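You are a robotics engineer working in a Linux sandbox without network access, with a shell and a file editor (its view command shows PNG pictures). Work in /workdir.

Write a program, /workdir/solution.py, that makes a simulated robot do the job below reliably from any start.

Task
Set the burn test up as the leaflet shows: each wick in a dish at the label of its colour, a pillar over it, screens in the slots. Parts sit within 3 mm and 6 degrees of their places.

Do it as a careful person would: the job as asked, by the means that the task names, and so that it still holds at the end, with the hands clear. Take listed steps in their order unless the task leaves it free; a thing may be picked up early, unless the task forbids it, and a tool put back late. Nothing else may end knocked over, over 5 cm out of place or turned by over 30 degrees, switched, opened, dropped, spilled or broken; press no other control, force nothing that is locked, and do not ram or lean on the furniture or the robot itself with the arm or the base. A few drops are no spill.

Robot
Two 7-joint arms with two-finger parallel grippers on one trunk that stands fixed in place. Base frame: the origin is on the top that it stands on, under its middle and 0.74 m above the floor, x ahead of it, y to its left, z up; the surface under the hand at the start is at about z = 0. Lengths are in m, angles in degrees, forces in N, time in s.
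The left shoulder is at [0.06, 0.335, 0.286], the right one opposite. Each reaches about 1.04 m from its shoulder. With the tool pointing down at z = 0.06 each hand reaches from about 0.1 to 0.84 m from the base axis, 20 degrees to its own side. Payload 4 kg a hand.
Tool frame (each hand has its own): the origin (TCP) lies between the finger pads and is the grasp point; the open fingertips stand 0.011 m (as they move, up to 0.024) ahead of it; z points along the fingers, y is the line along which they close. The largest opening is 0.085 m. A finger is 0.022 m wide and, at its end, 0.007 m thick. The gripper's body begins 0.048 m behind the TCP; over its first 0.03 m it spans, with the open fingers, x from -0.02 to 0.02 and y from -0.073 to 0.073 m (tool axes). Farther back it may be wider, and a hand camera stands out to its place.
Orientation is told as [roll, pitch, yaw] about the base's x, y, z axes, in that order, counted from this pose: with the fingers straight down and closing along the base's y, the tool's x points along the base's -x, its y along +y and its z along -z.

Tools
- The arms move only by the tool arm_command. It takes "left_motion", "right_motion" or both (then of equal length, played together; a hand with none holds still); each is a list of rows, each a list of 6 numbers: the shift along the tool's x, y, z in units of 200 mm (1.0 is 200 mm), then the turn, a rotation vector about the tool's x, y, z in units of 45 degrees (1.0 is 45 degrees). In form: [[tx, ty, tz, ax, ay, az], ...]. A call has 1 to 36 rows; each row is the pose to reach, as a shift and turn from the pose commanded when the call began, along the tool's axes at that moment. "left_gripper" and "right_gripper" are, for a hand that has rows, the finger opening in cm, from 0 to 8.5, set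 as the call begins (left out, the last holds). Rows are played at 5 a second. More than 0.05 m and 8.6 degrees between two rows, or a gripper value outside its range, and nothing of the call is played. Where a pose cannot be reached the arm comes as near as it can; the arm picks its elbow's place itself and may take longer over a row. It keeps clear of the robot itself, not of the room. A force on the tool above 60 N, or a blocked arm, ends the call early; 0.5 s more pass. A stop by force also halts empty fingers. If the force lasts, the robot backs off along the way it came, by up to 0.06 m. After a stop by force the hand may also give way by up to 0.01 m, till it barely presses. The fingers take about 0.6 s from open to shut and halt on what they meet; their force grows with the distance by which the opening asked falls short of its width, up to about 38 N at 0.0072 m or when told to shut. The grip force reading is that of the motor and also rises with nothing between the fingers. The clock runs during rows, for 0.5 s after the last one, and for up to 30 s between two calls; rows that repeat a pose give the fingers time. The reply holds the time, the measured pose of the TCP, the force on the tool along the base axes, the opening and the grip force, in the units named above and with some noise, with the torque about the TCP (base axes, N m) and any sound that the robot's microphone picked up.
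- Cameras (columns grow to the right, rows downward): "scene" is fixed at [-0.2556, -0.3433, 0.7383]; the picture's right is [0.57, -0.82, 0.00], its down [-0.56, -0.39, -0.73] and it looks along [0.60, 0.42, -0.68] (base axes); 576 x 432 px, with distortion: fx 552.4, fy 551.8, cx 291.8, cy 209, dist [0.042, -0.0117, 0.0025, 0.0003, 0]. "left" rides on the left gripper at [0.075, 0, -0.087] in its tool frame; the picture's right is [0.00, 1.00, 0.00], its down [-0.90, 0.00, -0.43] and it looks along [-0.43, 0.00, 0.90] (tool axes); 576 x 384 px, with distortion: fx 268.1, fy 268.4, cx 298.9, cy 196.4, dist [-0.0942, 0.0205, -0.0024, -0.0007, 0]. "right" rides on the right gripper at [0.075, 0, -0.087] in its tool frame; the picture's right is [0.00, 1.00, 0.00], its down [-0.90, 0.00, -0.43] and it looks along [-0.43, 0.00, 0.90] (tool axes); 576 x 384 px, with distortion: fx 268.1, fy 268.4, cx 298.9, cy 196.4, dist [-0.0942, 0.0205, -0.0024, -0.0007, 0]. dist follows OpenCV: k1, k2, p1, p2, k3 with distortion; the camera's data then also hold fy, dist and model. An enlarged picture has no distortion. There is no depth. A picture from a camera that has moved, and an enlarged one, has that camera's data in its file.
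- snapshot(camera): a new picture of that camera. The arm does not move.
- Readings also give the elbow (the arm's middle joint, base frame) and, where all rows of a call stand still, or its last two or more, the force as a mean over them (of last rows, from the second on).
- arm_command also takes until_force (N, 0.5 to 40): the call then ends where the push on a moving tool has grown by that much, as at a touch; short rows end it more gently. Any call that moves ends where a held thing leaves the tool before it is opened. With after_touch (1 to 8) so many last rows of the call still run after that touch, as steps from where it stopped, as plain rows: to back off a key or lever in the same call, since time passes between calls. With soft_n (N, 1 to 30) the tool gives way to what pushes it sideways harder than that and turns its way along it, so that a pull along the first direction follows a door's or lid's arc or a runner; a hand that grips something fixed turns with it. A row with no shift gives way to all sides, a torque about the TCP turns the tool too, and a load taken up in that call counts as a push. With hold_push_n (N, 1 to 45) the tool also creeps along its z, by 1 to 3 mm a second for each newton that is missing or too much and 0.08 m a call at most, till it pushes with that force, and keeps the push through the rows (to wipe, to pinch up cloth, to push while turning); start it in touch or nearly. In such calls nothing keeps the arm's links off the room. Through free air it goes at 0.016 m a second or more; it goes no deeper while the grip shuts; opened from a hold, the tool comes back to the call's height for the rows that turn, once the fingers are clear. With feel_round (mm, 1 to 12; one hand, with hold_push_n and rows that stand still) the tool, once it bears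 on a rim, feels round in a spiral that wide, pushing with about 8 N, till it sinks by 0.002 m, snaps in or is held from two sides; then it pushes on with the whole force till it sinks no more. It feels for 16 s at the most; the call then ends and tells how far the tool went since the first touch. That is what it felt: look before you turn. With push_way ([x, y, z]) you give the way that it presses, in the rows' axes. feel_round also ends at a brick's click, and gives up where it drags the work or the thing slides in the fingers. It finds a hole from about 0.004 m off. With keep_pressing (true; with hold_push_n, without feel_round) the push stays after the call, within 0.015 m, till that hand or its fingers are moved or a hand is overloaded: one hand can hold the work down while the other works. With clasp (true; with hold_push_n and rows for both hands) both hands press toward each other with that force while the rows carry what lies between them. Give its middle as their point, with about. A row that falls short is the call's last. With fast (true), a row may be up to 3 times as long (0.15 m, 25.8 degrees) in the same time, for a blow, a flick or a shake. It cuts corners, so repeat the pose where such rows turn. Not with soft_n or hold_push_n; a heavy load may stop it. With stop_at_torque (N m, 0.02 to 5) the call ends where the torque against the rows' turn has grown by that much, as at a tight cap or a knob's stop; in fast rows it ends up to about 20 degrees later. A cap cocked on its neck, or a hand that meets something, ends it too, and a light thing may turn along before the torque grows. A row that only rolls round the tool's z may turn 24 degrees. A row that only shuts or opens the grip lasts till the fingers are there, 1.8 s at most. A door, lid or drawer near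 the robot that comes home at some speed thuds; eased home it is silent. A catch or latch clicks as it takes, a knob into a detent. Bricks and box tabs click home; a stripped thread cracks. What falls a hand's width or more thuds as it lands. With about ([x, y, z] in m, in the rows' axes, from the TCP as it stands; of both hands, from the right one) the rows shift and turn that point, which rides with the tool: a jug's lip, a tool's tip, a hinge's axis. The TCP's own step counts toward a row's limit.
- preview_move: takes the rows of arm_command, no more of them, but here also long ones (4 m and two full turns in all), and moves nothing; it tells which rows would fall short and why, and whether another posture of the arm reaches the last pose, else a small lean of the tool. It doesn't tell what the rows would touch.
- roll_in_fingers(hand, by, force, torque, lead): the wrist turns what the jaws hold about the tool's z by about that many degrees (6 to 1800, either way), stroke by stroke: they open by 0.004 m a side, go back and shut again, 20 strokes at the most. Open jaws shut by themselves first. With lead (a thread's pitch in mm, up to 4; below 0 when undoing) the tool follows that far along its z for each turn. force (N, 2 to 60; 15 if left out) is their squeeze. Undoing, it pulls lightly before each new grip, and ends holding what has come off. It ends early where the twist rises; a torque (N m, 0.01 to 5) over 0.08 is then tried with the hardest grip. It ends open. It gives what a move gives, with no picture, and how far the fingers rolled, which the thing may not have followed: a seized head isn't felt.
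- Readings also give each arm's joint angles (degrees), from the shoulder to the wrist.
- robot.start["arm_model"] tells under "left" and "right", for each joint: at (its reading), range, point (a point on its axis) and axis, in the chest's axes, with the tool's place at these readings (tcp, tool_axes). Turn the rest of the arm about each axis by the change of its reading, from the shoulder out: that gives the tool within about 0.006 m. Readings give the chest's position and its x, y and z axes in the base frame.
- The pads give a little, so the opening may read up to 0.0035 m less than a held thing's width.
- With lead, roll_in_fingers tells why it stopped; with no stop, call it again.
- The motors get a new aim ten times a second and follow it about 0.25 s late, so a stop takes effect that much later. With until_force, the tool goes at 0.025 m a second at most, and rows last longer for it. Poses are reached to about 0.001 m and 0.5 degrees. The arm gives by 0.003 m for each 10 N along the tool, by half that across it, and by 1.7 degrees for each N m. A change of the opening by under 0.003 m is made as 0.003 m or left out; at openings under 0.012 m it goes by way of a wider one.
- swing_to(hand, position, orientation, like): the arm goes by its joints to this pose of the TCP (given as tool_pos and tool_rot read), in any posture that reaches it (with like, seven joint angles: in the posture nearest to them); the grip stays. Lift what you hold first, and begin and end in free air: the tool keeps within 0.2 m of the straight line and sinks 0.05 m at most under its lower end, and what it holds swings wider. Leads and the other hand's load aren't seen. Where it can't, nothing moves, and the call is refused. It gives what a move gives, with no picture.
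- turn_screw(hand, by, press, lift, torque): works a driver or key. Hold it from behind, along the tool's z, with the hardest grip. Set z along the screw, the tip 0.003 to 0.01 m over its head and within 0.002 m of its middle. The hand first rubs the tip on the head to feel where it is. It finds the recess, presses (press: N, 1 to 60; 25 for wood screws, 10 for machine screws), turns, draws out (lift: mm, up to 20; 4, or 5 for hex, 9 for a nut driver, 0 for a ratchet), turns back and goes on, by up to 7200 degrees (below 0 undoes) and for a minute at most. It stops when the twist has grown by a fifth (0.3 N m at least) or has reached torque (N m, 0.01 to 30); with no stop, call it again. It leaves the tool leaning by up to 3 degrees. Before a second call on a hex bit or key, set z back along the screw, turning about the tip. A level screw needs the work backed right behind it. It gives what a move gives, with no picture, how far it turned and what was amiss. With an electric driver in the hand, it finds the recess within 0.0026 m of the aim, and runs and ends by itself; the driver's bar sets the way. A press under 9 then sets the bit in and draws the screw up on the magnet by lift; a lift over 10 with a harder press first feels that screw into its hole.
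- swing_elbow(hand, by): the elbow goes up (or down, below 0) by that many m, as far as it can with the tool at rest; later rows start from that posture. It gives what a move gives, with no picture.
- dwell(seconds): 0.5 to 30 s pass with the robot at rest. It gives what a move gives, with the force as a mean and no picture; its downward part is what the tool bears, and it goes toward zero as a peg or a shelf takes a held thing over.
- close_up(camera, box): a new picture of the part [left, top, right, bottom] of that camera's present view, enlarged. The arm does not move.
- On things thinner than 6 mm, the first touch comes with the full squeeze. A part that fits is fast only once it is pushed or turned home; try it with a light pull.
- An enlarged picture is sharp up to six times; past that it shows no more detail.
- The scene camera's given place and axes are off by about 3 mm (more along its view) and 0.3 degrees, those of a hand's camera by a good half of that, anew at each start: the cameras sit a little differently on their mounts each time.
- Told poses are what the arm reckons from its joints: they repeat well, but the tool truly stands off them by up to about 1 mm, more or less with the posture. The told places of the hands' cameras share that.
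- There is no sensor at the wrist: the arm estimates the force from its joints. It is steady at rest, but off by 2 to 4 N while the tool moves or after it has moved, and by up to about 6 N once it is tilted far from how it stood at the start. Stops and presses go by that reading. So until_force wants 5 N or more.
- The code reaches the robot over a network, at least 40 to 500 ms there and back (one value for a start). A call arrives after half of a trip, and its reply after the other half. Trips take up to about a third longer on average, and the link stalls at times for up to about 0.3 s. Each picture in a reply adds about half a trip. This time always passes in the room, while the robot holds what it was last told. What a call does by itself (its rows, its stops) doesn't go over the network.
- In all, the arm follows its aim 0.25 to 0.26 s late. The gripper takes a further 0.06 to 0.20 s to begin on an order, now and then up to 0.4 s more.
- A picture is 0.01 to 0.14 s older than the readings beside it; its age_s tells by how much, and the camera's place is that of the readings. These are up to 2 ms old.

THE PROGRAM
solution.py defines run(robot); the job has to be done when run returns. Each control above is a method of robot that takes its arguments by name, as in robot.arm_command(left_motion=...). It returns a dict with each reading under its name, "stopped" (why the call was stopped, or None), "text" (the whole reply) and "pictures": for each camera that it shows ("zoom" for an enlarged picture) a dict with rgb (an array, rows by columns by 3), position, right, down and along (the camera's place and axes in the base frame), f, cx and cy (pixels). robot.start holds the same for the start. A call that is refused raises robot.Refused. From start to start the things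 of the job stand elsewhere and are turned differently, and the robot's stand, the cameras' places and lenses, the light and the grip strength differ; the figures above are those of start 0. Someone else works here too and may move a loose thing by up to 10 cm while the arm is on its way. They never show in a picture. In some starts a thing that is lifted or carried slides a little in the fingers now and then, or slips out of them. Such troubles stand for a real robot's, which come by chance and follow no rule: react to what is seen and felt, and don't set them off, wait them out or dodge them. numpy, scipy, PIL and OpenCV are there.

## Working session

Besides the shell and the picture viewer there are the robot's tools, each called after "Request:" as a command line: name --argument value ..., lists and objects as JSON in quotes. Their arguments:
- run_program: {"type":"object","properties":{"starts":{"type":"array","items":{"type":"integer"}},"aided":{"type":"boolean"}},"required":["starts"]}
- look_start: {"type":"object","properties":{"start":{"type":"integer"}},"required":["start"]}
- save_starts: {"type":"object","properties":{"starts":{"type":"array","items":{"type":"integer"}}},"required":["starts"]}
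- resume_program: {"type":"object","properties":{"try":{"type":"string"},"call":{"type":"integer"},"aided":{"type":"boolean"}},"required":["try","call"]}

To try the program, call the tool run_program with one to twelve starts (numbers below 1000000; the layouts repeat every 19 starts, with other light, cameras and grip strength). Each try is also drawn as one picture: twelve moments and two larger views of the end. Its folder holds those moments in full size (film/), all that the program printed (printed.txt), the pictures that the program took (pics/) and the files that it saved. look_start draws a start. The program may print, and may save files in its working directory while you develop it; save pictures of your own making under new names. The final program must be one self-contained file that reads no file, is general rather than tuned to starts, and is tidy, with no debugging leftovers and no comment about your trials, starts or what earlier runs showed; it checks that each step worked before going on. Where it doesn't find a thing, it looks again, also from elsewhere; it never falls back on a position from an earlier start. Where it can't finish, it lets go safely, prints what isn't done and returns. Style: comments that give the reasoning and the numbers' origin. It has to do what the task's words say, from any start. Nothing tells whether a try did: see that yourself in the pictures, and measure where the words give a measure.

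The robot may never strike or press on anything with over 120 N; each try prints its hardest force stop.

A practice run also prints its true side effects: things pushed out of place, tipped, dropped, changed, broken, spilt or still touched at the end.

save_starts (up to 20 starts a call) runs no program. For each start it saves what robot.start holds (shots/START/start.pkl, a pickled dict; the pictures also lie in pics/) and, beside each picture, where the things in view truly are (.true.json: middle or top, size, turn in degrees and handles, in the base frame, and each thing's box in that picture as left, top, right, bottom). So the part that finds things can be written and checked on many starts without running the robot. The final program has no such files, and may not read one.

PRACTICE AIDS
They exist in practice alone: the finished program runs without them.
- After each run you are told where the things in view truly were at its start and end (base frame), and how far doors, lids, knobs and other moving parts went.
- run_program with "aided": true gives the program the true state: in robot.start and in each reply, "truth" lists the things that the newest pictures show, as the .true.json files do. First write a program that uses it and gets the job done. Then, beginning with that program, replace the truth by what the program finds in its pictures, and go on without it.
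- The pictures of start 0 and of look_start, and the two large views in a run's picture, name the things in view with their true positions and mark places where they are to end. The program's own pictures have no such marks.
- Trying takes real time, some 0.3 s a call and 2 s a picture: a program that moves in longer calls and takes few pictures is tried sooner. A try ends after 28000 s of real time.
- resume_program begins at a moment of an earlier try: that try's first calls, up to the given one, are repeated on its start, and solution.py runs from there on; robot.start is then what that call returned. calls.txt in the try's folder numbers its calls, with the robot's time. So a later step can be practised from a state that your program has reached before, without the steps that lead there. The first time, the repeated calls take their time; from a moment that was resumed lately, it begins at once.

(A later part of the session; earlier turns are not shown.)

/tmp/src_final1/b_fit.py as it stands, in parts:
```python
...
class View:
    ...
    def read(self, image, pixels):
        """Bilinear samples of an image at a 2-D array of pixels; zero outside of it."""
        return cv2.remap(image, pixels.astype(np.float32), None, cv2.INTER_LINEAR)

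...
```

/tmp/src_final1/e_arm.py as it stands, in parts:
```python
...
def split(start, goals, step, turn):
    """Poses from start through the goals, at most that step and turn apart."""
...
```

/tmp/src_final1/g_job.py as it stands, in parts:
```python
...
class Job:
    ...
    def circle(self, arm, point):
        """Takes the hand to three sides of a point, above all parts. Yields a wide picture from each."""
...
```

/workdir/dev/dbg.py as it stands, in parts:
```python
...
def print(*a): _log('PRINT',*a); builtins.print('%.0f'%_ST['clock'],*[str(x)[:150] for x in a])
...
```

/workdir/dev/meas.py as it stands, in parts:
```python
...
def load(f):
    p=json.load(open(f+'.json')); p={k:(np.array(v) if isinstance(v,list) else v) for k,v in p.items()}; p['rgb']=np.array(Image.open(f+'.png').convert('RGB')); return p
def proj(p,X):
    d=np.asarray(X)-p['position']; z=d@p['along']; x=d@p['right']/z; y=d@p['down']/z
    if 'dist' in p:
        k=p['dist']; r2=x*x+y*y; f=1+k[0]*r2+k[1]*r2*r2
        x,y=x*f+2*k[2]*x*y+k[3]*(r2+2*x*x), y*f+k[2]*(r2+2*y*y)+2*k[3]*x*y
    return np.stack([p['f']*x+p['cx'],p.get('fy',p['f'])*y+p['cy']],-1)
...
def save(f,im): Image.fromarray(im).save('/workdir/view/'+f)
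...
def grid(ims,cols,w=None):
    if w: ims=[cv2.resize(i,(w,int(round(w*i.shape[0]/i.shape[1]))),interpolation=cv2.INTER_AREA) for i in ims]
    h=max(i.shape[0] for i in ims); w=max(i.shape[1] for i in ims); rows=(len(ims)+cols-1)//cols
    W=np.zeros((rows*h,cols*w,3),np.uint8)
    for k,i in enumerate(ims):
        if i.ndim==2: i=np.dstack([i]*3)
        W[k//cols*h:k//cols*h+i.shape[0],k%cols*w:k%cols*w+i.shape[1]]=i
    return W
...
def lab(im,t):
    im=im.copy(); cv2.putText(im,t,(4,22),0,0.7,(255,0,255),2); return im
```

Request:
run_program --starts '[171,172,173,174,175,176,177,178,179,180]'

```text
start 171: the program ran to its end; ended at 773 s after 381 calls; force stops 0; side effects: none; picture: runs/039_start171/film.png
truly, at the start (base frame, m): burn test slab middle [0.328, 0.17, 0.012], turned 177.0 degrees; drip dish middle [0.231, 0.321, 0.018], turned 84.0 degrees; red test wick middle [0.258, 0.494, 0.034], turned -123.0 degrees; test pillar middle [0.167, -0.122, 0.026], turned 101.0 degrees; drip dish middle [0.358, 0.323, 0.019], turned -77.0 degrees; green test wick middle [0.283, 0.426, 0.043], turned 118.0 degrees; test pillar middle [0.179, -0.195, 0.019], turned 84.0 degrees; drip dish middle [0.458, 0.315, 0.019], turned 89.0 degrees; blue test wick middle [0.378, 0.495, 0.008], turned 17.0 degrees; test pillar middle [0.318, -0.145, 0.035], turned -90.0 degrees; draught screen middle [0.384, -0.145, 0.057], turned -90.0 degrees; draught screen middle [0.449, -0.145, 0.057], turned -90.0 degrees; green t-shirt middle [0.344, -0.393, 0.036], its own corners (two of the hem, then the upper outer ends) [[0.264, -0.39, 0.003], [0.339, -0.371, 0.002], [0.362, -0.493, 0.001], [0.284, -0.322, 0.003]], the middle of its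 top edge [0.437, -0.447, 0.002], 18% lying open; burn test leaflet middle [0.62, 0.099, 0.133], turned -92.0 degrees; screen board middle [0.35, -0.145, 0.014], turned -90.0 degrees; dish board middle [0.349, 0.362, 0.005], turned -77.0 degrees
truly, at the end (base frame, m): burn test slab middle [0.328, 0.17, 0.012], turned 177.0 degrees; drip dish middle [0.228, 0.167, 0.025], turned 155.0 degrees; red test wick middle [0.428, 0.157, 0.053], turned -174.0 degrees; test pillar middle [0.428, 0.157, 0.048], turned 158.0 degrees; drip dish middle [0.328, 0.162, 0.025], turned -79.0 degrees; green test wick middle [0.328, 0.162, 0.053], turned 55.0 degrees; test pillar middle [0.228, 0.167, 0.048], turned 15.0 degrees; drip dish middle [0.427, 0.157, 0.025], turned 70.0 degrees; blue test wick middle [0.228, 0.167, 0.053], turned -56.0 degrees; test pillar middle [0.328, 0.162, 0.048], turned -91.0 degrees; draught screen middle [0.379, 0.163, 0.057], turned -93.0 degrees; draught screen middle [0.276, 0.169, 0.057], turned -93.0 degrees; green t-shirt middle [0.344, -0.393, 0.036], its own corners (two of the hem, then the upper outer ends) [[0.264, -0.39, 0.003], [0.339, -0.371, 0.002], [0.362, -0.493, 0.001], [0.284, -0.322, 0.003]], the middle of its top edge [0.437, -0.447, 0.002], 18% lying open; dish board middle [0.349, 0.362, 0.005], turned -77.0 degrees; burn test leaflet middle [0.62, 0.099, 0.133], turned -92.0 degrees; screen board middle [0.349, -0.145, 0.014], turned -90.0 degrees
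The burn test is set up.

start 172: the program ran to its end; ended at 824 s after 443 calls; force stops 0; side effects: none; picture: runs/039_start172/film.png
truly, at the start (base frame, m): burn test slab middle [0.327, 0.214, 0.012], turned -4.0 degrees; drip dish middle [0.213, 0.436, 0.018], turned -26.0 degrees; red test wick middle [0.242, 0.553, 0.043], turned 35.0 degrees; test pillar middle [0.106, -0.014, 0.026], turned 132.0 degrees; drip dish middle [0.352, 0.46, 0.019], turned -166.0 degrees; green test wick middle [0.289, 0.511, 0.043], turned -72.0 degrees; test pillar middle [0.182, -0.108, 0.019], turned -92.0 degrees; drip dish middle [0.42, 0.408, 0.019], turned -99.0 degrees; blue test wick middle [0.507, 0.455, 0.005], turned -71.0 degrees; test pillar middle [0.317, -0.045, 0.035], turned -91.0 degrees; draught screen middle [0.382, -0.046, 0.057], turned -91.0 degrees; draught screen middle [0.447, -0.047, 0.057], turned -91.0 degrees; screen board middle [0.349, -0.046, 0.014], turned -91.0 degrees; green t-shirt middle [0.344, -0.293, 0.036], its own corners (two of the hem, then the upper outer ends) [[0.264, -0.29, 0.003], [0.339, -0.271, 0.002], [0.362, -0.393, 0.001], [0.285, -0.222, 0.003]], the middle of its top edge [0.438, -0.346, 0.002], 18% lying open; burn test leaflet middle [0.617, 0.109, 0.133], turned -91.0 degrees; dish board middle [0.342, 0.461, 0.005], turned -99.0 degrees
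truly, at the end (base frame, m): burn test slab middle [0.327, 0.214, 0.012], turned -4.0 degrees; drip dish middle [0.228, 0.228, 0.025], turned -19.0 degrees; red test wick middle [0.228, 0.227, 0.053], turned -49.0 degrees; test pillar middle [0.328, 0.22, 0.048], turned 129.0 degrees; drip dish middle [0.327, 0.221, 0.025], turned 143.0 degrees; green test wick middle [0.328, 0.221, 0.053], turned -134.0 degrees; test pillar middle [0.227, 0.227, 0.048], turned 168.0 degrees; drip dish middle [0.427, 0.215, 0.025], turned -133.0 degrees; blue test wick middle [0.428, 0.214, 0.053], turned -44.0 degrees; test pillar middle [0.428, 0.214, 0.048], turned -77.0 degrees; draught screen middle [0.279, 0.221, 0.057], turned -94.0 degrees; draught screen middle [0.375, 0.215, 0.056], turned -94.0 degrees; green t-shirt middle [0.344, -0.293, 0.036], its own corners (two of the hem, then the upper outer ends) [[0.264, -0.29, 0.003], [0.339, -0.271, 0.002], [0.362, -0.393, 0.001], [0.285, -0.222, 0.003]], the middle of its top edge [0.438, -0.346, 0.002], 18% lying open; burn test leaflet middle [0.617, 0.109, 0.133], turned -91.0 degrees; dish board middle [0.342, 0.461, 0.005], turned -99.0 degrees; screen board middle [0.347, -0.046, 0.014], turned -91.0 degrees
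Trouble: the right arm was stopped: stopped in row 5 (right hand): the held thing left the tool; the commanded pose is now the measured one
The burn test is set up.

start 173: the program ran to its end; ended at 845 s after 405 calls; force stops 0; side effects: none; picture: runs/039_start173/film.png
truly, at the start (base frame, m): burn test slab middle [0.235, 0.026, 0.012], turned -10.0 degrees; drip dish middle [0.254, 0.324, 0.019], turned 130.0 degrees; red test wick middle [0.243, 0.442, 0.005], turned 31.0 degrees; test pillar middle [0.137, -0.151, 0.026], turned 150.0 degrees; drip dish middle [0.316, 0.235, 0.019], turned -93.0 degrees; green test wick middle [0.361, 0.406, 0.034], turned -166.0 degrees; test pillar middle [0.256, -0.242, 0.035], turned -90.0 degrees; drip dish middle [0.464, 0.253, 0.019], turned 97.0 degrees; blue test wick middle [0.457, 0.384, 0.043], turned 102.0 degrees; test pillar middle [0.314, -0.197, 0.035], turned -90.0 degrees; draught screen middle [0.38, -0.197, 0.057], turned -90.0 degrees; draught screen middle [0.445, -0.197, 0.057], turned -90.0 degrees; burn test leaflet middle [0.627, 0.051, 0.133], turned -90.0 degrees; green t-shirt middle [0.344, -0.443, 0.036], its own corners (two of the hem, then the upper outer ends) [[0.264, -0.44, 0.003], [0.339, -0.421, 0.002], [0.362, -0.543, 0.001], [0.284, -0.372, 0.003]], the middle of its top edge [0.437, -0.497, 0.002], 18% lying open; screen board middle [0.346, -0.197, 0.014], turned -90.0 degrees
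truly, at the end (base frame, m): burn test slab middle [0.235, 0.026, 0.012], turned -10.0 degrees; drip dish middle [0.237, 0.034, 0.025], turned 121.0 degrees; test pillar middle [0.335, 0.017, 0.048], turned 170.0 degrees; drip dish middle [0.138, 0.051, 0.025], turned -100.0 degrees; green test wick middle [0.236, 0.034, 0.053], turned 124.0 degrees; test pillar middle [0.138, 0.051, 0.048], turned -55.0 degrees; drip dish middle [0.335, 0.016, 0.025], turned 57.0 degrees; blue test wick middle [0.335, 0.016, 0.053], turned 31.0 degrees; test pillar middle [0.237, 0.034, 0.048], turned 32.0 degrees; draught screen middle [0.184, 0.039, 0.056], turned -100.0 degrees; draught screen middle [0.285, 0.021, 0.057], turned -100.0 degrees; yellow tea towel middle [0.332, 0.593, 0.021], its own corners [[0.427, 0.674, 0.001], [0.379, 0.586, 0.001], [0.384, 0.502, 0.001], [0.159, 0.649, 0.001]], 24% lying open; screen board middle [0.345, -0.197, 0.014], turned -90.0 degrees; dish board middle [0.344, 0.315, 0.005], turned -88.0 degrees; matchbox middle [0.162, 0.718, 0.008], turned -87.0 degrees
Trouble: the right arm was stopped: stopped in row 13 (right hand): the held thing left the tool; the commanded pose is now the measured one
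The burn test is set up.

start 174: the program ran to its end; ended at 862 s after 398 calls; force stops 0; side effects: none; picture: runs/039_start174/film.png
truly, at the start (base frame, m): burn test slab middle [0.331, 0.073, 0.012], turned -20.0 degrees; drip dish middle [0.22, 0.278, 0.016], turned -114.0 degrees; red test wick middle [0.218, 0.427, 0.034], turned -144.0 degrees; test pillar middle [0.251, -0.095, 0.035], turned -94.0 degrees; drip dish middle [0.363, 0.34, 0.019], turned 72.0 degrees; green test wick middle [0.308, 0.406, 0.043], turned 41.0 degrees; test pillar middle [0.273, -0.216, 0.035], turned -171.0 degrees; drip dish middle [0.482, 0.337, 0.016], turned -120.0 degrees; blue test wick middle [0.515, 0.409, 0.005], turned 118.0 degrees; test pillar middle [0.305, -0.144, 0.035], turned -94.0 degrees; draught screen middle [0.371, -0.149, 0.057], turned -94.0 degrees; draught screen middle [0.436, -0.153, 0.057], turned -94.0 degrees; burn test leaflet middle [0.629, 0.003, 0.133], turned -90.0 degrees; green t-shirt middle [0.344, -0.393, 0.036], its own corners (two of the hem, then the upper outer ends) [[0.264, -0.39, 0.003], [0.34, -0.371, 0.002], [0.362, -0.493, 0.001], [0.285, -0.322, 0.003]], the middle of its top edge [0.438, -0.446, 0.002], 18% lying open; screen board middle [0.337, -0.146, 0.014], turned -94.0 degrees; dish board middle [0.351, 0.369, 0.005], turned -91.0 degrees
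truly, at the end (base frame, m): burn test slab middle [0.331, 0.073, 0.012], turned -20.0 degrees; drip dish middle [0.334, 0.081, 0.025], turned -114.0 degrees; test pillar middle [0.334, 0.082, 0.048], turned -69.0 degrees; drip dish middle [0.239, 0.115, 0.025], turned 127.0 degrees; green test wick middle [0.334, 0.082, 0.053], turned -8.0 degrees; test pillar middle [0.239, 0.116, 0.048], turned -116.0 degrees; drip dish middle [0.428, 0.047, 0.025], turned 145.0 degrees; blue test wick middle [0.428, 0.048, 0.053], turned -30.0 degrees; test pillar middle [0.428, 0.048, 0.048], turned -99.0 degrees; draught screen middle [0.283, 0.095, 0.056], turned -110.0 degrees; draught screen middle [0.379, 0.06, 0.057], turned -109.0 degrees; green t-shirt middle [0.344, -0.393, 0.036], its own corners (two of the hem, then the upper outer ends) [[0.264, -0.39, 0.003], [0.34, -0.371, 0.002], [0.362, -0.493, 0.001], [0.285, -0.322, 0.003]], the middle of its top edge [0.438, -0.446, 0.002], 18% lying open; burn test leaflet middle [0.629, 0.003, 0.133], turned -90.0 degrees; screen board middle [0.337, -0.146, 0.014], turned -94.0 degrees; dish board middle [0.351, 0.369, 0.005], turned -91.0 degrees
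A blue wick is askew.
The burn test is set up.

start 175: the program ran to its end; ended at 1573 s after 933 calls; force stops 0; side effects: none; picture: runs/039_start175/film.png
truly, at the start (base frame, m): burn test slab middle [0.247, 0.166, 0.012], turned -161.0 degrees; drip dish middle [0.125, 0.419, 0.017], turned -170.0 degrees; red test wick middle [0.135, 0.505, 0.034], turned 155.0 degrees; test pillar middle [0.071, -0.081, 0.026], turned 30.0 degrees; drip dish middle [0.213, 0.368, 0.019], turned 121.0 degrees; green test wick middle [0.196, 0.491, 0.043], turned -176.0 degrees; test pillar middle [0.16, -0.14, 0.035], turned -90.0 degrees; drip dish middle [0.359, 0.32, 0.017], turned -136.0 degrees; blue test wick middle [0.364, 0.541, 0.005], turned 28.0 degrees; draught screen middle [0.284, -0.095, 0.057], turned -90.0 degrees; draught screen middle [0.349, -0.095, 0.057], turned -90.0 degrees; burn test leaflet middle [0.522, 0.169, 0.133], turned -89.0 degrees; screen board middle [0.25, -0.095, 0.014], turned -90.0 degrees; green t-shirt middle [0.244, -0.343, 0.036], its own corners (two of the hem, then the upper outer ends) [[0.164, -0.34, 0.003], [0.239, -0.321, 0.002], [0.262, -0.443, 0.001], [0.184, -0.272, 0.003]], the middle of its top edge [0.337, -0.397, 0.002], 18% lying open; dish board middle [0.254, 0.412, 0.005], turned -91.0 degrees
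truly, at the end (base frame, m): burn test slab middle [0.247, 0.166, 0.012], turned -161.0 degrees; drip dish middle [0.25, 0.159, 0.025], turned 43.0 degrees; test pillar middle [-0.021, -0.095, 0.026], turned 28.0 degrees; drip dish middle [0.345, 0.191, 0.025], turned 156.0 degrees; green test wick middle [0.25, 0.159, 0.053], turned 176.0 degrees; test pillar middle [0.345, 0.19, 0.048], turned -42.0 degrees; drip dish middle [0.155, 0.127, 0.025], turned -158.0 degrees; blue test wick middle [0.155, 0.127, 0.053], turned 5.0 degrees; test pillar middle [0.25, 0.159, 0.048], turned -117.0 degrees; draught screen middle [0.349, -0.095, 0.057], turned -90.0 degrees; burn test leaflet middle [0.522, 0.169, 0.133], turned -89.0 degrees; dish board middle [0.254, 0.412, 0.005], turned -91.0 degrees; yellow tea towel middle [0.232, 0.693, 0.021], its own corners [[0.327, 0.774, 0.001], [0.279, 0.686, 0.001], [0.284, 0.602, 0.001], [0.059, 0.749, 0.001]], 24% lying open; screen board middle [0.25, -0.095, 0.014], turned -90.0 degrees
Trouble: the left arm was stopped: stopped in row 12 (left hand): the held thing left the tool; the commanded pose is now the measured one
Trouble: the left arm was stopped: stopped in row 11 (left hand): the held thing left the tool; the commanded pose is now the measured one
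Trouble: the fingers missed the pillar
Trouble: a pillar is not in sight
Trouble: a pillar is not in sight
Trouble: a pillar is not in sight
Trouble: a pillar is not in sight
Trouble: a pillar is not in sight
Trouble: a pillar is not in sight
Trouble: a pillar is not in sight
Trouble: a pillar is not in sight
Trouble: a pillar is not in sight
Trouble: a pillar is not in sight
Trouble: a pillar is not in sight
Not done: pillar, screen, screen

start 176: the program ran to its end; ended at 855 s after 477 calls; force stops 0; side effects: none; picture: runs/039_start176/film.png
truly, at the start (base frame, m): burn test slab middle [0.309, 0.172, 0.012], turned -170.0 degrees; drip dish middle [0.224, 0.339, 0.019], turned 157.0 degrees; red test wick middle [0.237, 0.417, 0.043], turned -118.0 degrees; test pillar middle [0.24, -0.127, 0.035], turned -89.0 degrees; drip dish middle [0.367, 0.303, 0.019], turned 74.0 degrees; green test wick middle [0.4, 0.41, 0.043], turned -35.0 degrees; test pillar middle [0.275, -0.229, 0.035], turned -56.0 degrees; drip dish middle [0.449, 0.301, 0.019], turned -177.0 degrees; blue test wick middle [0.463, 0.386, 0.043], turned 16.0 degrees; test pillar middle [0.299, -0.17, 0.035], turned -89.0 degrees; draught screen middle [0.364, -0.169, 0.057], turned -89.0 degrees; draught screen middle [0.429, -0.167, 0.057], turned -89.0 degrees; burn test leaflet middle [0.631, 0.066, 0.133], turned -90.0 degrees; green t-shirt middle [0.344, -0.393, 0.036], its own corners (two of the hem, then the upper outer ends) [[0.264, -0.39, 0.003], [0.34, -0.371, 0.002], [0.362, -0.493, 0.001], [0.285, -0.322, 0.003]], the middle of its top edge [0.438, -0.446, 0.002], 18% lying open; screen board middle [0.331, -0.169, 0.014], turned -89.0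 degrees; dish board middle [0.343, 0.364, 0.005], turned -95.0 degrees
truly, at the end (base frame, m): burn test slab middle [0.309, 0.172, 0.012], turned -170.0 degrees; drip dish middle [0.212, 0.148, 0.025], turned -163.0 degrees; test pillar middle [0.41, 0.181, 0.048], turned -34.0 degrees; drip dish middle [0.311, 0.165, 0.025], turned 85.0 degrees; green test wick middle [0.311, 0.163, 0.053], turned -86.0 degrees; test pillar middle [0.212, 0.148, 0.048], turned -16.0 degrees; drip dish middle [0.409, 0.181, 0.025], turned 162.0 degrees; blue test wick middle [0.212, 0.148, 0.053], turned -49.0 degrees; test pillar middle [0.311, 0.163, 0.048], turned 23.0 degrees; draught screen middle [0.361, 0.177, 0.056], turned -80.0 degrees; draught screen middle [0.261, 0.161, 0.057], turned -80.0 degrees; green t-shirt middle [0.344, -0.393, 0.036], its own corners (two of the hem, then the upper outer ends) [[0.264, -0.39, 0.003], [0.34, -0.371, 0.002], [0.362, -0.493, 0.001], [0.285, -0.322, 0.003]], the middle of its top edge [0.438, -0.446, 0.002], 18% lying open; dish board middle [0.343, 0.364, 0.005], turned -95.0 degrees; screen board middle [0.33, -0.17, 0.014], turned -88.0 degrees; burn test leaflet middle [0.631, 0.066, 0.133], turned -90.0 degrees
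Trouble: the left arm was stopped: stopped in row 12 (left hand): the held thing left the tool; the commanded pose is now the measured one
Trouble: the right arm was stopped: stopped in row 5 (right hand): the held thing left the tool; the commanded pose is now the measured one
The burn test is set up.

start 177: the program ran to its end; ended at 853 s after 389 calls; force stops 0; side effects: none; picture: runs/039_start177/film.png
truly, at the start (base frame, m): burn test slab middle [0.333, 0.209, 0.012], turned -23.0 degrees; drip dish middle [0.25, 0.412, 0.019], turned -81.0 degrees; red test wick middle [0.256, 0.587, 0.006], turned -174.0 degrees; test pillar middle [0.241, -0.015, 0.035], turned -98.0 degrees; drip dish middle [0.327, 0.447, 0.019], turned 92.0 degrees; green test wick middle [0.363, 0.538, 0.043], turned -141.0 degrees; test pillar middle [0.267, -0.127, 0.035], turned -51.0 degrees; drip dish middle [0.468, 0.429, 0.016], turned -79.0 degrees; blue test wick middle [0.431, 0.545, 0.043], turned 125.0 degrees; test pillar middle [0.292, -0.068, 0.035], turned -98.0 degrees; draught screen middle [0.358, -0.076, 0.057], turned -98.0 degrees; draught screen middle [0.422, -0.085, 0.057], turned -98.0 degrees; screen board middle [0.324, -0.072, 0.014], turned -98.0 degrees; green t-shirt middle [0.344, -0.293, 0.036], its own corners (two of the hem, then the upper outer ends) [[0.264, -0.29, 0.003], [0.339, -0.271, 0.002], [0.362, -0.393, 0.001], [0.285, -0.222, 0.003]], the middle of its top edge [0.438, -0.346, 0.002], 18% lying open; burn test leaflet middle [0.622, 0.206, 0.133], turned -87.0 degrees; dish board middle [0.328, 0.464, 0.005], turned -81.0 degrees
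truly, at the end (base frame, m): burn test slab middle [0.333, 0.209, 0.012], turned -23.0 degrees; drip dish middle [0.244, 0.254, 0.025], turned -44.0 degrees; red test wick middle [0.244, 0.255, 0.053], turned -160.0 degrees; test pillar middle [0.429, 0.178, 0.048], turned -60.0 degrees; drip dish middle [0.337, 0.217, 0.025], turned 39.0 degrees; green test wick middle [0.337, 0.217, 0.053], turned -178.0 degrees; test pillar middle [0.336, 0.216, 0.048], turned 1.0 degrees; drip dish middle [0.428, 0.178, 0.025], turned -39.0 degrees; blue test wick middle [0.429, 0.178, 0.053], turned 74.0 degrees; test pillar middle [0.244, 0.255, 0.048], turned -45.0 degrees; draught screen middle [0.379, 0.194, 0.056], turned -113.0 degrees; draught screen middle [0.288, 0.232, 0.057], turned -113.0 degrees; green t-shirt middle [0.344, -0.293, 0.036], its own corners (two of the hem, then the upper outer ends) [[0.264, -0.29, 0.003], [0.339, -0.271, 0.002], [0.362, -0.393, 0.001], [0.285, -0.222, 0.003]], the middle of its top edge [0.438, -0.346, 0.002], 18% lying open; burn test leaflet middle [0.622, 0.206, 0.133], turned -87.0 degrees; dish board middle [0.328, 0.464, 0.005], turned -81.0 degrees; screen board middle [0.323, -0.072, 0.014], turned -98.0 degrees
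A red wick is askew.
The burn test is set up.

start 178: the program ran to its end; ended at 841 s after 392 calls; force stops 0; side effects: none; picture: runs/039_start178/film.png
truly, at the start (base frame, m): burn test slab middle [0.347, 0.213, 0.012], turned 18.0 degrees; drip dish middle [0.265, 0.425, 0.019], turned -90.0 degrees; red test wick middle [0.269, 0.485, 0.043], turned -139.0 degrees; test pillar middle [0.148, -0.015, 0.026], turned 126.0 degrees; drip dish middle [0.351, 0.435, 0.019], turned 22.0 degrees; green test wick middle [0.317, 0.543, 0.043], turned 145.0 degrees; test pillar middle [0.26, -0.09, 0.035], turned -90.0 degrees; drip dish middle [0.445, 0.404, 0.019], turned 25.0 degrees; blue test wick middle [0.467, 0.52, 0.043], turned 124.0 degrees; test pillar middle [0.318, -0.045, 0.035], turned -90.0 degrees; draught screen middle [0.384, -0.045, 0.057], turned -90.0 degrees; draught screen middle [0.449, -0.045, 0.057], turned -90.0 degrees; screen board middle [0.35, -0.045, 0.014], turned -90.0 degrees; green t-shirt middle [0.344, -0.293, 0.036], its own corners (two of the hem, then the upper outer ends) [[0.264, -0.29, 0.003], [0.339, -0.271, 0.002], [0.362, -0.393, 0.001], [0.284, -0.222, 0.003]], the middle of its top edge [0.437, -0.347, 0.002], 18% lying open; burn test leaflet middle [0.63, 0.25, 0.133], turned -89.0 degrees; dish board middle [0.35, 0.465, 0.005], turned -90.0 degrees
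truly, at the end (base frame, m): burn test slab middle [0.347, 0.213, 0.012], turned 18.0 degrees; drip dish middle [0.25, 0.19, 0.025], turned -42.0 degrees; red test wick middle [0.25, 0.19, 0.053], turned 163.0 degrees; test pillar middle [0.249, 0.189, 0.048], turned 163.0 degrees; drip dish middle [0.345, 0.221, 0.025], turned -22.0 degrees; green test wick middle [0.345, 0.221, 0.053], turned 89.0 degrees; test pillar middle [0.441, 0.252, 0.048], turned -44.0 degrees; drip dish middle [0.44, 0.251, 0.025], turned -1.0 degrees; blue test wick middle [0.44, 0.252, 0.053], turned 83.0 degrees; test pillar middle [0.345, 0.22, 0.048], turned -57.0 degrees; draught screen middle [0.296, 0.201, 0.056], turned -72.0 degrees; draught screen middle [0.394, 0.232, 0.057], turned -72.0 degrees; green t-shirt middle [0.344, -0.293, 0.036], its own corners (two of the hem, then the upper outer ends) [[0.264, -0.29, 0.003], [0.339, -0.271, 0.002], [0.362, -0.393, 0.001], [0.284, -0.222, 0.003]], the middle of its top edge [0.437, -0.347, 0.002], 18% lying open; burn test leaflet middle [0.63, 0.25, 0.133], turned -89.0 degrees; dish board middle [0.35, 0.465, 0.005], turned -90.0 degrees; screen board middle [0.348, -0.045, 0.014], turned -90.0 degrees
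Trouble: the dish is not where it was
The burn test is set up.

start 179: the program ran to its end; ended at 803 s after 351 calls; force stops 0; side effects: none; picture: runs/039_start179/film.png
truly, at the start (base frame, m): burn test slab middle [0.254, 0.167, 0.012], turned 179.0 degrees; drip dish middle [0.235, 0.31, 0.018], turned 43.0 degrees; red test wick middle [0.302, 0.379, 0.043], turned -99.0 degrees; test pillar middle [0.148, -0.098, 0.026], turned 26.0 degrees; drip dish middle [0.364, 0.349, 0.019], turned -89.0 degrees; green test wick middle [0.345, 0.413, 0.043], turned -59.0 degrees; test pillar middle [0.257, -0.19, 0.035], turned -90.0 degrees; drip dish middle [0.462, 0.27, 0.017], turned 84.0 degrees; blue test wick middle [0.459, 0.399, 0.043], turned -127.0 degrees; test pillar middle [0.316, -0.145, 0.035], turned -90.0 degrees; draught screen middle [0.381, -0.145, 0.057], turned -90.0 degrees; draught screen middle [0.446, -0.146, 0.057], turned -90.0 degrees; burn test leaflet middle [0.613, 0.082, 0.133], turned -90.0 degrees; screen board middle [0.348, -0.145, 0.014], turned -90.0 degrees; green t-shirt middle [0.344, -0.393, 0.036], its own corners (two of the hem, then the upper outer ends) [[0.264, -0.39, 0.003], [0.34, -0.371, 0.002], [0.362, -0.493, 0.001], [0.285, -0.322, 0.003]], the middle of its top edge [0.438, -0.446, 0.002], 18% lying open; dish board middle [0.364, 0.365, 0.005], turned -94.0 degrees
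truly, at the end (base frame, m): burn test slab middle [0.254, 0.167, 0.012], turned 179.0 degrees; drip dish middle [0.154, 0.16, 0.025], turned 118.0 degrees; red test wick middle [0.354, 0.156, 0.053], turned -145.0 degrees; test pillar middle [0.354, 0.157, 0.048], turned 70.0 degrees; drip dish middle [0.254, 0.159, 0.025], turned -105.0 degrees; green test wick middle [0.254, 0.159, 0.053], turned -117.0 degrees; test pillar middle [0.154, 0.161, 0.048], turned -47.0 degrees; drip dish middle [0.354, 0.157, 0.025], turned 163.0 degrees; blue test wick middle [0.154, 0.161, 0.053], turned 154.0 degrees; test pillar middle [0.254, 0.159, 0.048], turned -46.0 degrees; draught screen middle [0.301, 0.163, 0.056], turned -91.0 degrees; draught screen middle [0.206, 0.164, 0.056], turned -91.0 degrees; green t-shirt middle [0.344, -0.393, 0.036], its own corners (two of the hem, then the upper outer ends) [[0.264, -0.39, 0.003], [0.34, -0.371, 0.002], [0.362, -0.493, 0.001], [0.285, -0.322, 0.003]], the middle of its top edge [0.438, -0.446, 0.002], 18% lying open; screen board middle [0.347, -0.145, 0.014], turned -90.0 degrees; dish board middle [0.364, 0.365, 0.005], turned -94.0 degrees; burn test leaflet middle [0.613, 0.082, 0.133], turned -90.0 degrees
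The burn test is set up.

start 180: the program ran to its end; ended at 787 s after 418 calls; force stops 0; side effects: none; picture: runs/039_start180/film.png
truly, at the start (base frame, m): burn test slab middle [0.246, 0.188, 0.012], turned -179.0 degrees; drip dish middle [0.255, 0.357, 0.019], turned -69.0 degrees; red test wick middle [0.269, 0.487, 0.043], turned -31.0 degrees; test pillar middle [0.218, -0.118, 0.035], turned -119.0 degrees; drip dish middle [0.383, 0.346, 0.019], turned -79.0 degrees; green test wick middle [0.41, 0.463, 0.043], turned 105.0 degrees; test pillar middle [0.247, -0.186, 0.035], turned -83.0 degrees; drip dish middle [0.479, 0.377, 0.019], turned 36.0 degrees; blue test wick middle [0.445, 0.483, 0.043], turned 82.0 degrees; test pillar middle [0.299, -0.134, 0.035], turned -83.0 degrees; draught screen middle [0.364, -0.126, 0.057], turned -83.0 degrees; draught screen middle [0.428, -0.117, 0.057], turned -83.0 degrees; burn test leaflet middle [0.63, 0.16, 0.133], turned -90.0 degrees; screen board middle [0.331, -0.13, 0.014], turned -83.0 degrees; green t-shirt middle [0.344, -0.343, 0.036], its own corners (two of the hem, then the upper outer ends) [[0.264, -0.34, 0.003], [0.34, -0.321, 0.002], [0.362, -0.443, 0.001], [0.285, -0.272, 0.003]], the middle of its top edge [0.438, -0.396, 0.002], 18% lying open; dish board middle [0.369, 0.424, 0.005], turned -91.0 degrees
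truly, at the end (base frame, m): burn test slab middle [0.246, 0.188, 0.012], turned -179.0 degrees; drip dish middle [0.246, 0.179, 0.025], turned -67.0 degrees; red test wick middle [0.348, 0.18, 0.053], turned -96.0 degrees; test pillar middle [0.146, 0.178, 0.048], turned -99.0 degrees; drip dish middle [0.347, 0.182, 0.025], turned -109.0 degrees; green test wick middle [0.246, 0.18, 0.053], turned 61.0 degrees; test pillar middle [0.348, 0.181, 0.048], turned -36.0 degrees; drip dish middle [0.147, 0.177, 0.025], turned -112.0 degrees; blue test wick middle [0.146, 0.177, 0.053], turned 9.0 degrees; test pillar middle [0.246, 0.18, 0.048], turned -21.0 degrees; draught screen middle [0.296, 0.185, 0.057], turned -89.0 degrees; draught screen middle [0.199, 0.183, 0.056], turned -89.0 degrees; green t-shirt middle [0.344, -0.343, 0.036], its own corners (two of the hem, then the upper outer ends) [[0.264, -0.34, 0.003], [0.34, -0.321, 0.002], [0.362, -0.443, 0.001], [0.285, -0.272, 0.003]], the middle of its top edge [0.438, -0.396, 0.002], 18% lying open; screen board middle [0.329, -0.13, 0.014], turned -83.0 degrees; dish board middle [0.369, 0.424, 0.005], turned -91.0 degrees; burn test leaflet middle [0.63, 0.16, 0.133], turned -90.0 degrees
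Trouble: the left arm was stopped: stopped in row 5 (left hand): the held thing left the tool; the commanded pose is now the measured one
The burn test is set up.
```

```bash
cd /workdir; cat runs/039_start175/printed.txt | head -30; ls runs/039_start175 runs/039_start175/film; ls runs/039_start175/pics | wc -l; head -c 1500 runs/039_start175/calls.txt
```

```text
Trouble: the left arm was stopped: stopped in row 12 (left hand): the held thing left the tool; the commanded pose is now the measured one
Trouble: the left arm was stopped: stopped in row 11 (left hand): the held thing left the tool; the commanded pose is now the measured one
Trouble: the fingers missed the pillar
Trouble: a pillar is not in sight
Trouble: a pillar is not in sight
Trouble: a pillar is not in sight
Trouble: a pillar is not in sight
Trouble: a pillar is not in sight
Trouble: a pillar is not in sight
Trouble: a pillar is not in sight
Trouble: a pillar is not in sight
Trouble: a pillar is not in sight
Trouble: a pillar is not in sight
Trouble: a pillar is not in sight
Not done: pillar, screen, screen
runs/039_start175:
calls.txt
film
film.png
pics
printed.txt
solution.py

runs/039_start175/film:
00_0s.png
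01_41s.png
02_121s.png
03_157s.png
04_230s.png
05_323s.png
06_478s.png
07_671s.png
08_954s.png
09_1175s.png
10_1406s.png
11_1573s.png
910
1 1.0 s arm_command
2 8.0 s swing_to
3 8.8 s arm_command
4 8.8 s close_up
5 10.6 s arm_command
6 10.8 s close_up
7 12.2 s arm_command
8 12.2 s close_up
9 13.6 s arm_command
10 13.7 s close_up
11 15.6 s arm_command
12 15.7 s close_up
13 17.2 s arm_command
14 17.2 s close_up
15 18.2 s arm_command
16 19.0 s arm_command
17 28.1 s swing_to
18 28.9 s arm_command
19 29.0 s close_up
20 31.5 s arm_command
21 31.6 s close_up
22 33.0 s arm_command
23 33.0 s close_up
24 35.2 s arm_command
25 35.2 s close_up
26 37.0 s arm_command
27 37.1 s close_up
28 39.2 s arm_command
29 39.3 s close_up
30 41.4 s arm_command
31 53.4 s swing_to
32 53.4 s close_up
33 58.3 s swing_to
34 58.3 s close_up
35 63.2 s swing_to
36 63.2 s close_up
37 67.4 s swing_to
38 70.8 s swing_to
39 70.9 s close_up
40 75.7 s swing_to
41 75.7 s close_up
42 79.4 s swing_to
43 79.5 s close_up
44 113.5 s swing_to
45 114.8 s arm_command
46 114.8 s close_up
47 116.2 s arm_command
48 118.9 s arm_command
49 120.7 s arm_command
50 124.8 s arm_command
51 124.8 s close_up
52 126.3 s arm_command
53 126.3 s close_up
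54 127.2 s arm_command
55 130.3 s arm_command
56 131.9 s arm_command
57 134.0 s arm_command
58 135.7 s arm_command
59 136.7 s arm_command
60 138.3 s swing_to
61 138.3 s close_up
62 138.4 s close_up
63 143.2 s swing_to
64 143.3 s close_up
65 143.3 s close_up
66 146.8 s swing_to
67 146.9 s close_up
68 146.9 s close_up
69 156.8 s swing_to
70 158.0 s arm_command
71 158.1 s close_up
72 159.4 s arm_command
73 162.1 s arm_command
74 
```

View /workdir/runs/039_start175/film.png

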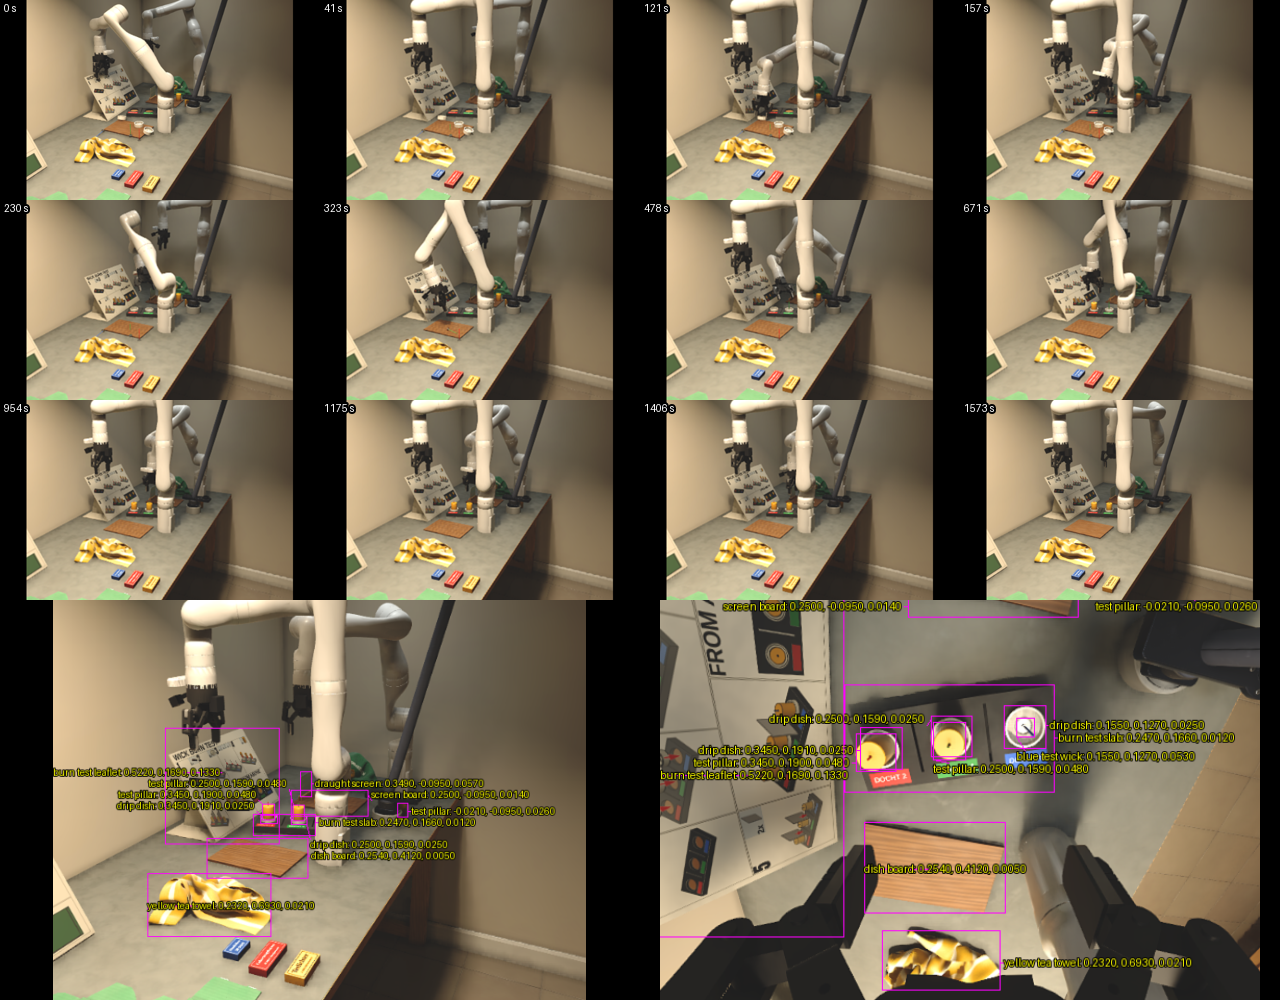

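```bash
cd /workdir/runs/039_start175; awk '$2>640 && $2<900' calls.txt | awk '{printf "%s:%s:%s ",$1,$2,substr($4,1,2)}'; echo; ls pics | head -8; ls pics | tail -4; cat pics/$(ls pics | grep json | tail -1); cat /workdir/dev/meas.py | head -40
```

```text
346:640.6:ar 347:647.8:ar 348:647.9:cl 349:650.0:ar 350:650.1:cl 351:650.9:ar 352:658.7:ar 353:660.2:ar 354:661.6:ar 355:663.3:ar 356:664.3:ar 357:670.8:sw 358:670.8:cl 359:670.9:cl 360:675.7:sw 361:675.8:cl 362:675.8:cl 363:680.6:sw 364:680.7:cl 365:680.8:cl 366:685.0:sw 367:686.0:ar 368:686.0:cl 369:687.4:ar 370:690.1:ar 371:691.7:ar 372:693.2:ar 373:694.6:ar 374:696.4:ar 375:698.5:ar 376:704.0:sw 377:704.8:ar 378:704.8:cl 379:706.6:ar 380:706.7:cl 381:708.2:ar 382:708.3:cl 383:709.6:ar 384:709.7:cl 385:711.6:ar 386:711.7:cl 387:713.4:ar 388:713.4:cl 389:714.4:ar 390:715.2:ar 391:717.0:sw 392:717.8:ar 393:717.8:cl 394:720.4:ar 395:720.4:cl 396:721.9:ar 397:722.0:cl 398:724.1:ar 399:724.2:cl 400:726.0:ar 401:726.0:cl 402:728.2:ar 403:728.2:cl 404:730.4:ar 405:758.1:sw 406:758.1:cl 407:758.2:cl 408:758.3:cl 409:758.4:cl 410:758.5:cl 411:758.5:cl 412:763.3:sw 413:763.4:cl 414:763.5:cl 415:763.5:cl 416:763.6:cl 417:763.7:cl 418:763.8:cl 419:767.4:sw 420:767.5:cl 421:767.5:cl 422:767.6:cl 423:767.7:cl 424:767.8:cl 425:767.9:cl 426:775.3:sw 427:780.2:sw 428:781.1:ar 429:781.2:cl 430:782.5:ar 431:785.3:ar 432:787.0:ar 433:791.2:ar 434:791.2:cl 435:792.4:ar 436:792.4:cl 437:793.3:ar 438:801.4:ar 439:803.1:ar 440:804.5:ar 441:806.2:ar 442:807.2:ar 443:814.0:sw 444:814.1:cl 445:814.2:cl 446:819.0:sw 447:819.0:cl 448:819.1:cl 449:824.0:sw 450:824.0:cl 451:824.1:cl 452:825.7:ar 453:829.3:sw 454:830.1:ar 455:830.1:cl 456:832.1:ar 457:832.1:cl 458:833.6:ar 459:833.7:cl 460:835.1:ar 461:835.1:cl 462:837.1:ar 463:837.1:cl 464:838.7:ar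 465:838.7:cl 466:840.5:ar 467:841.3:ar 468:843.1:sw 469:843.9:ar 470:844.0:cl 471:845.9:ar 472:846.0:cl 473:847.3:ar 474:847.4:cl 475:849.5:ar 476:849.6:cl 477:851.4:ar 478:851.4:cl 479:853.0:ar 480:853.0:cl 481:854.8:ar 482:886.0:sw 483:886.0:cl 484:886.1:cl 485:886.2:cl 486:886.3:cl 487:886.3:cl 488:891.1:sw 489:891.2:cl 490:891.3:cl 491:891.4:cl 492:891.4:cl 493:891.5:cl 494:895.1:sw 495:895.2:cl 496:895.3:cl 497:895.4:cl 498:895.4:cl 499:895.5:cl 500:898.0:ar 
000_left.json
000_left.png
000_right.json
000_right.png
000_scene.json
000_scene.png
005_zoom.json
005_zoom.png
984_zoom.json
984_zoom.png
985_zoom.json
985_zoom.png
{"position": [0.239, 0.0774, 0.2474], "right": [-0.9845, -0.1755, 0.0049], "down": [-0.1562, 0.8877, 0.433], "along": [-0.0804, 0.4255, -0.9014], "f": 843.8, "cx": 416.5, "cy": 239.5, "age_s": 0.1}import numpy as np, cv2, json
from PIL import Image
np.set_printoptions(suppress=True,linewidth=200,precision=4)
def load(f):
    p=json.load(open(f+'.json')); p={k:(np.array(v) if isinstance(v,list) else v) for k,v in p.items()}; p['rgb']=np.array(Image.open(f+'.png').convert('RGB')); return p
def proj(p,X):
    d=np.asarray(X)-p['position']; z=d@p['along']; x=d@p['right']/z; y=d@p['down']/z
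    if 'dist' in p:
        k=p['dist']; r2=x*x+y*y; f=1+k[0]*r2+k[1]*r2*r2
        x,y=x*f+2*k[2]*x*y+k[3]*(r2+2*x*x), y*f+k[2]*(r2+2*y*y)+2*k[3]*x*y
    return np.stack([p['f']*x+p['cx'],p.get('fy',p['f'])*y+p['cy']],-1)
def rect(p,o,ex,ey,rx,ry,res,grid=0.01):
    a=np.arange(rx[0],rx[1],res); b=np.arange(ry[1],ry[0],-res)
    X=np.array(o)+a[None,:,None]*np.array(ex)+b[:,None,None]*np.array(ey)
    uv=proj(p,X).astype(np.float32); im=cv2.remap(p['rgb'],uv[...,0],uv[...,1],cv2.INTER_CUBIC)
    if grid:
        ov=im.copy()
        for g in np.arange(np.ceil(rx[0]/grid),rx[1]/grid):
            c=int(round((g*grid-rx[0])/res)); cv2.line(ov,(c,0),(c,len(b)),(0,255,255),1); cv2.putText(im,'%d'%round(g*grid*1000),(c+1,12),0,0.35,(255,0,255)); cv2.putText(ov,'%d'%round(g*grid*1000),(c+1,12),0,0.35,(255,0,255))
        for g in np.arange(np.ceil(ry[0]/grid),ry[1]/grid):
            c=int(round((ry[1]-g*grid)/res)); cv2.line(ov,(0,c),(len(a),c),(0,255,255),1); cv2.putText(im,'%d'%round(g*grid*1000),(1,c-1),0,0.35,(255,0,255));cv2.putText(ov,'%d'%round(g*grid*1000),(1,c-1),0,0.35,(255,0,255))
        im=cv2.addWeighted(im,0.7,ov,0.3,0)
    return im
def save(f,im): Image.fromarray(im).save('/workdir/view/'+f)
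import pickle, glob
def survey(s):
    d=pickle.load(open(sorted(glob.glob(f'/workdir/runs/*_start{s}/survey.pkl'))[-1],'rb'))
    for v in d['views']:
        v['pic']['rgb']=cv2.imdecode(v['pic'].pop('png'),1)
    return d
def grid(ims,cols,w=None):
    if w: ims=[cv2.resize(i,(w,int(round(w*i.shape[0]/i.shape[1]))),interpolation=cv2.INTER_AREA) for i in ims]
    h=max(i.shape[0] for i in ims); w=max(i.shape[1] for i in ims); rows=(len(ims)+cols-1)//cols
    W=np.zeros((rows*h,cols*w,3),np.uint8)
    for k,i in enumerate(ims):
        if i.ndim==2: i=np.dstack([i]*3)
        W[k//cols*h:k//cols*h+i.shape[0],k%cols*w:k%cols*w+i.shape[1]]=i
    return W
def shots(run):
    d=pickle.load(open(f'/workdir/runs/{run}/shots.pkl','rb'))
```

```bash
cd /workdir; cat > /tmp/v175.py <<'E'
exec(open('/workdir/dev/tv.py').read())
fs=sorted(glob.glob('/workdir/runs/039_start175/pics/*_zoom.json'))
calls=[l.split() for l in open('/workdir/runs/039_start175/calls.txt')]
cl=[int(c[0]) for c in calls if c[-1]=='close_up']
print(len(fs),len(cl))
m=dict(zip(cl,fs))
ims=[]
for c in [26,28,368,393,399,401,403,476]:
    p=load(m[c][:-5]); im=p['rgb'].copy(); print(c,m[c][-14:],p['position'],p['along'])
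    for X,col in (((0.071,-0.081,0.052),(255,0,0)),((-0.021,-0.095,0.052),(0,255,255))):
        uv=proj(p,np.array(X)); cv2.circle(im,tuple(np.rint(uv).astype(int)),6,col,2)
    ims.append(lab(im,str(c)))
save('a.png',grid(ims,3,520))
E
python3 /tmp/v175.py
```

```text
452 452Traceback (most recent call last):
  File "/tmp/v175.py", line 9, in <module>
    p=load(m[c][:-5]); im=p['rgb'].copy(); print(c,m[c][-14:],p['position'],p['along'])
           ~^^^
KeyError: 26
```

View /workdir/view/a.png

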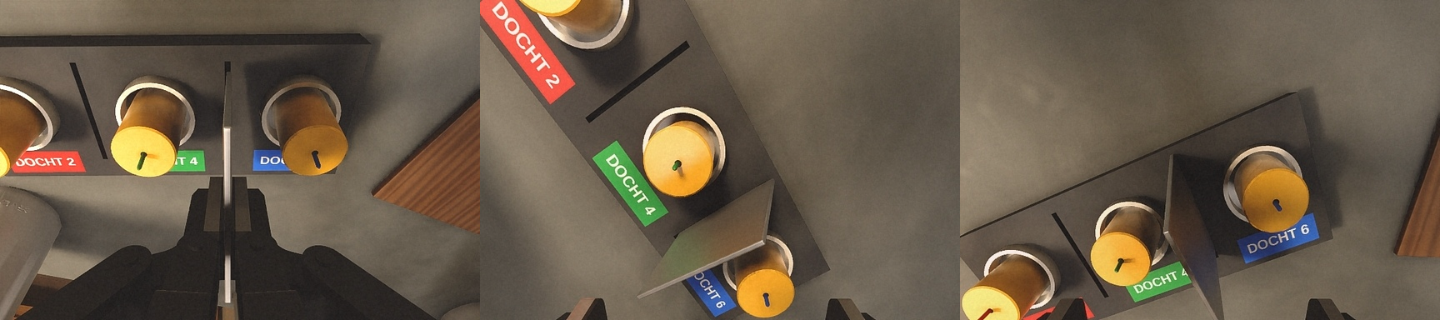

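```bash
cd /workdir; sed -i 's/\[26,28,368,393,399,401,403,476\]/[25,27,368,399,401,403,476,478,480]/' /tmp/v175.py; python3 /tmp/v175.py
```

```text
452 452
25 /030_zoom.json [0.296  0.0399 0.407 ] [-0.4321  0.0023 -0.9019]
27 /032_zoom.json [ 0.296  -0.1406  0.4079] [-0.4315  0.0054 -0.9021]
368 /408_zoom.json [ 0.0692 -0.1809  0.1726] [-0.002   0.5806 -0.8142]
399 /440_zoom.json [0.2959 0.0406 0.4074] [-0.4299 -0.0003 -0.9029]
401 /442_zoom.json [ 0.2949 -0.1406  0.4081] [-0.4292  0.0039 -0.9032]
403 /444_zoom.json [ 0.4046 -0.1792  0.4077] [-0.4316  0.0004 -0.9022]
476 /520_zoom.json [0.2774 0.089  0.4074] [-0.3327 -0.2766 -0.9015]
478 /522_zoom.json [ 0.2774 -0.0918  0.408 ] [-0.333  -0.2738 -0.9023]
480 /524_zoom.json [ 0.3879 -0.1314  0.4076] [-0.3337 -0.2767 -0.9012]
```

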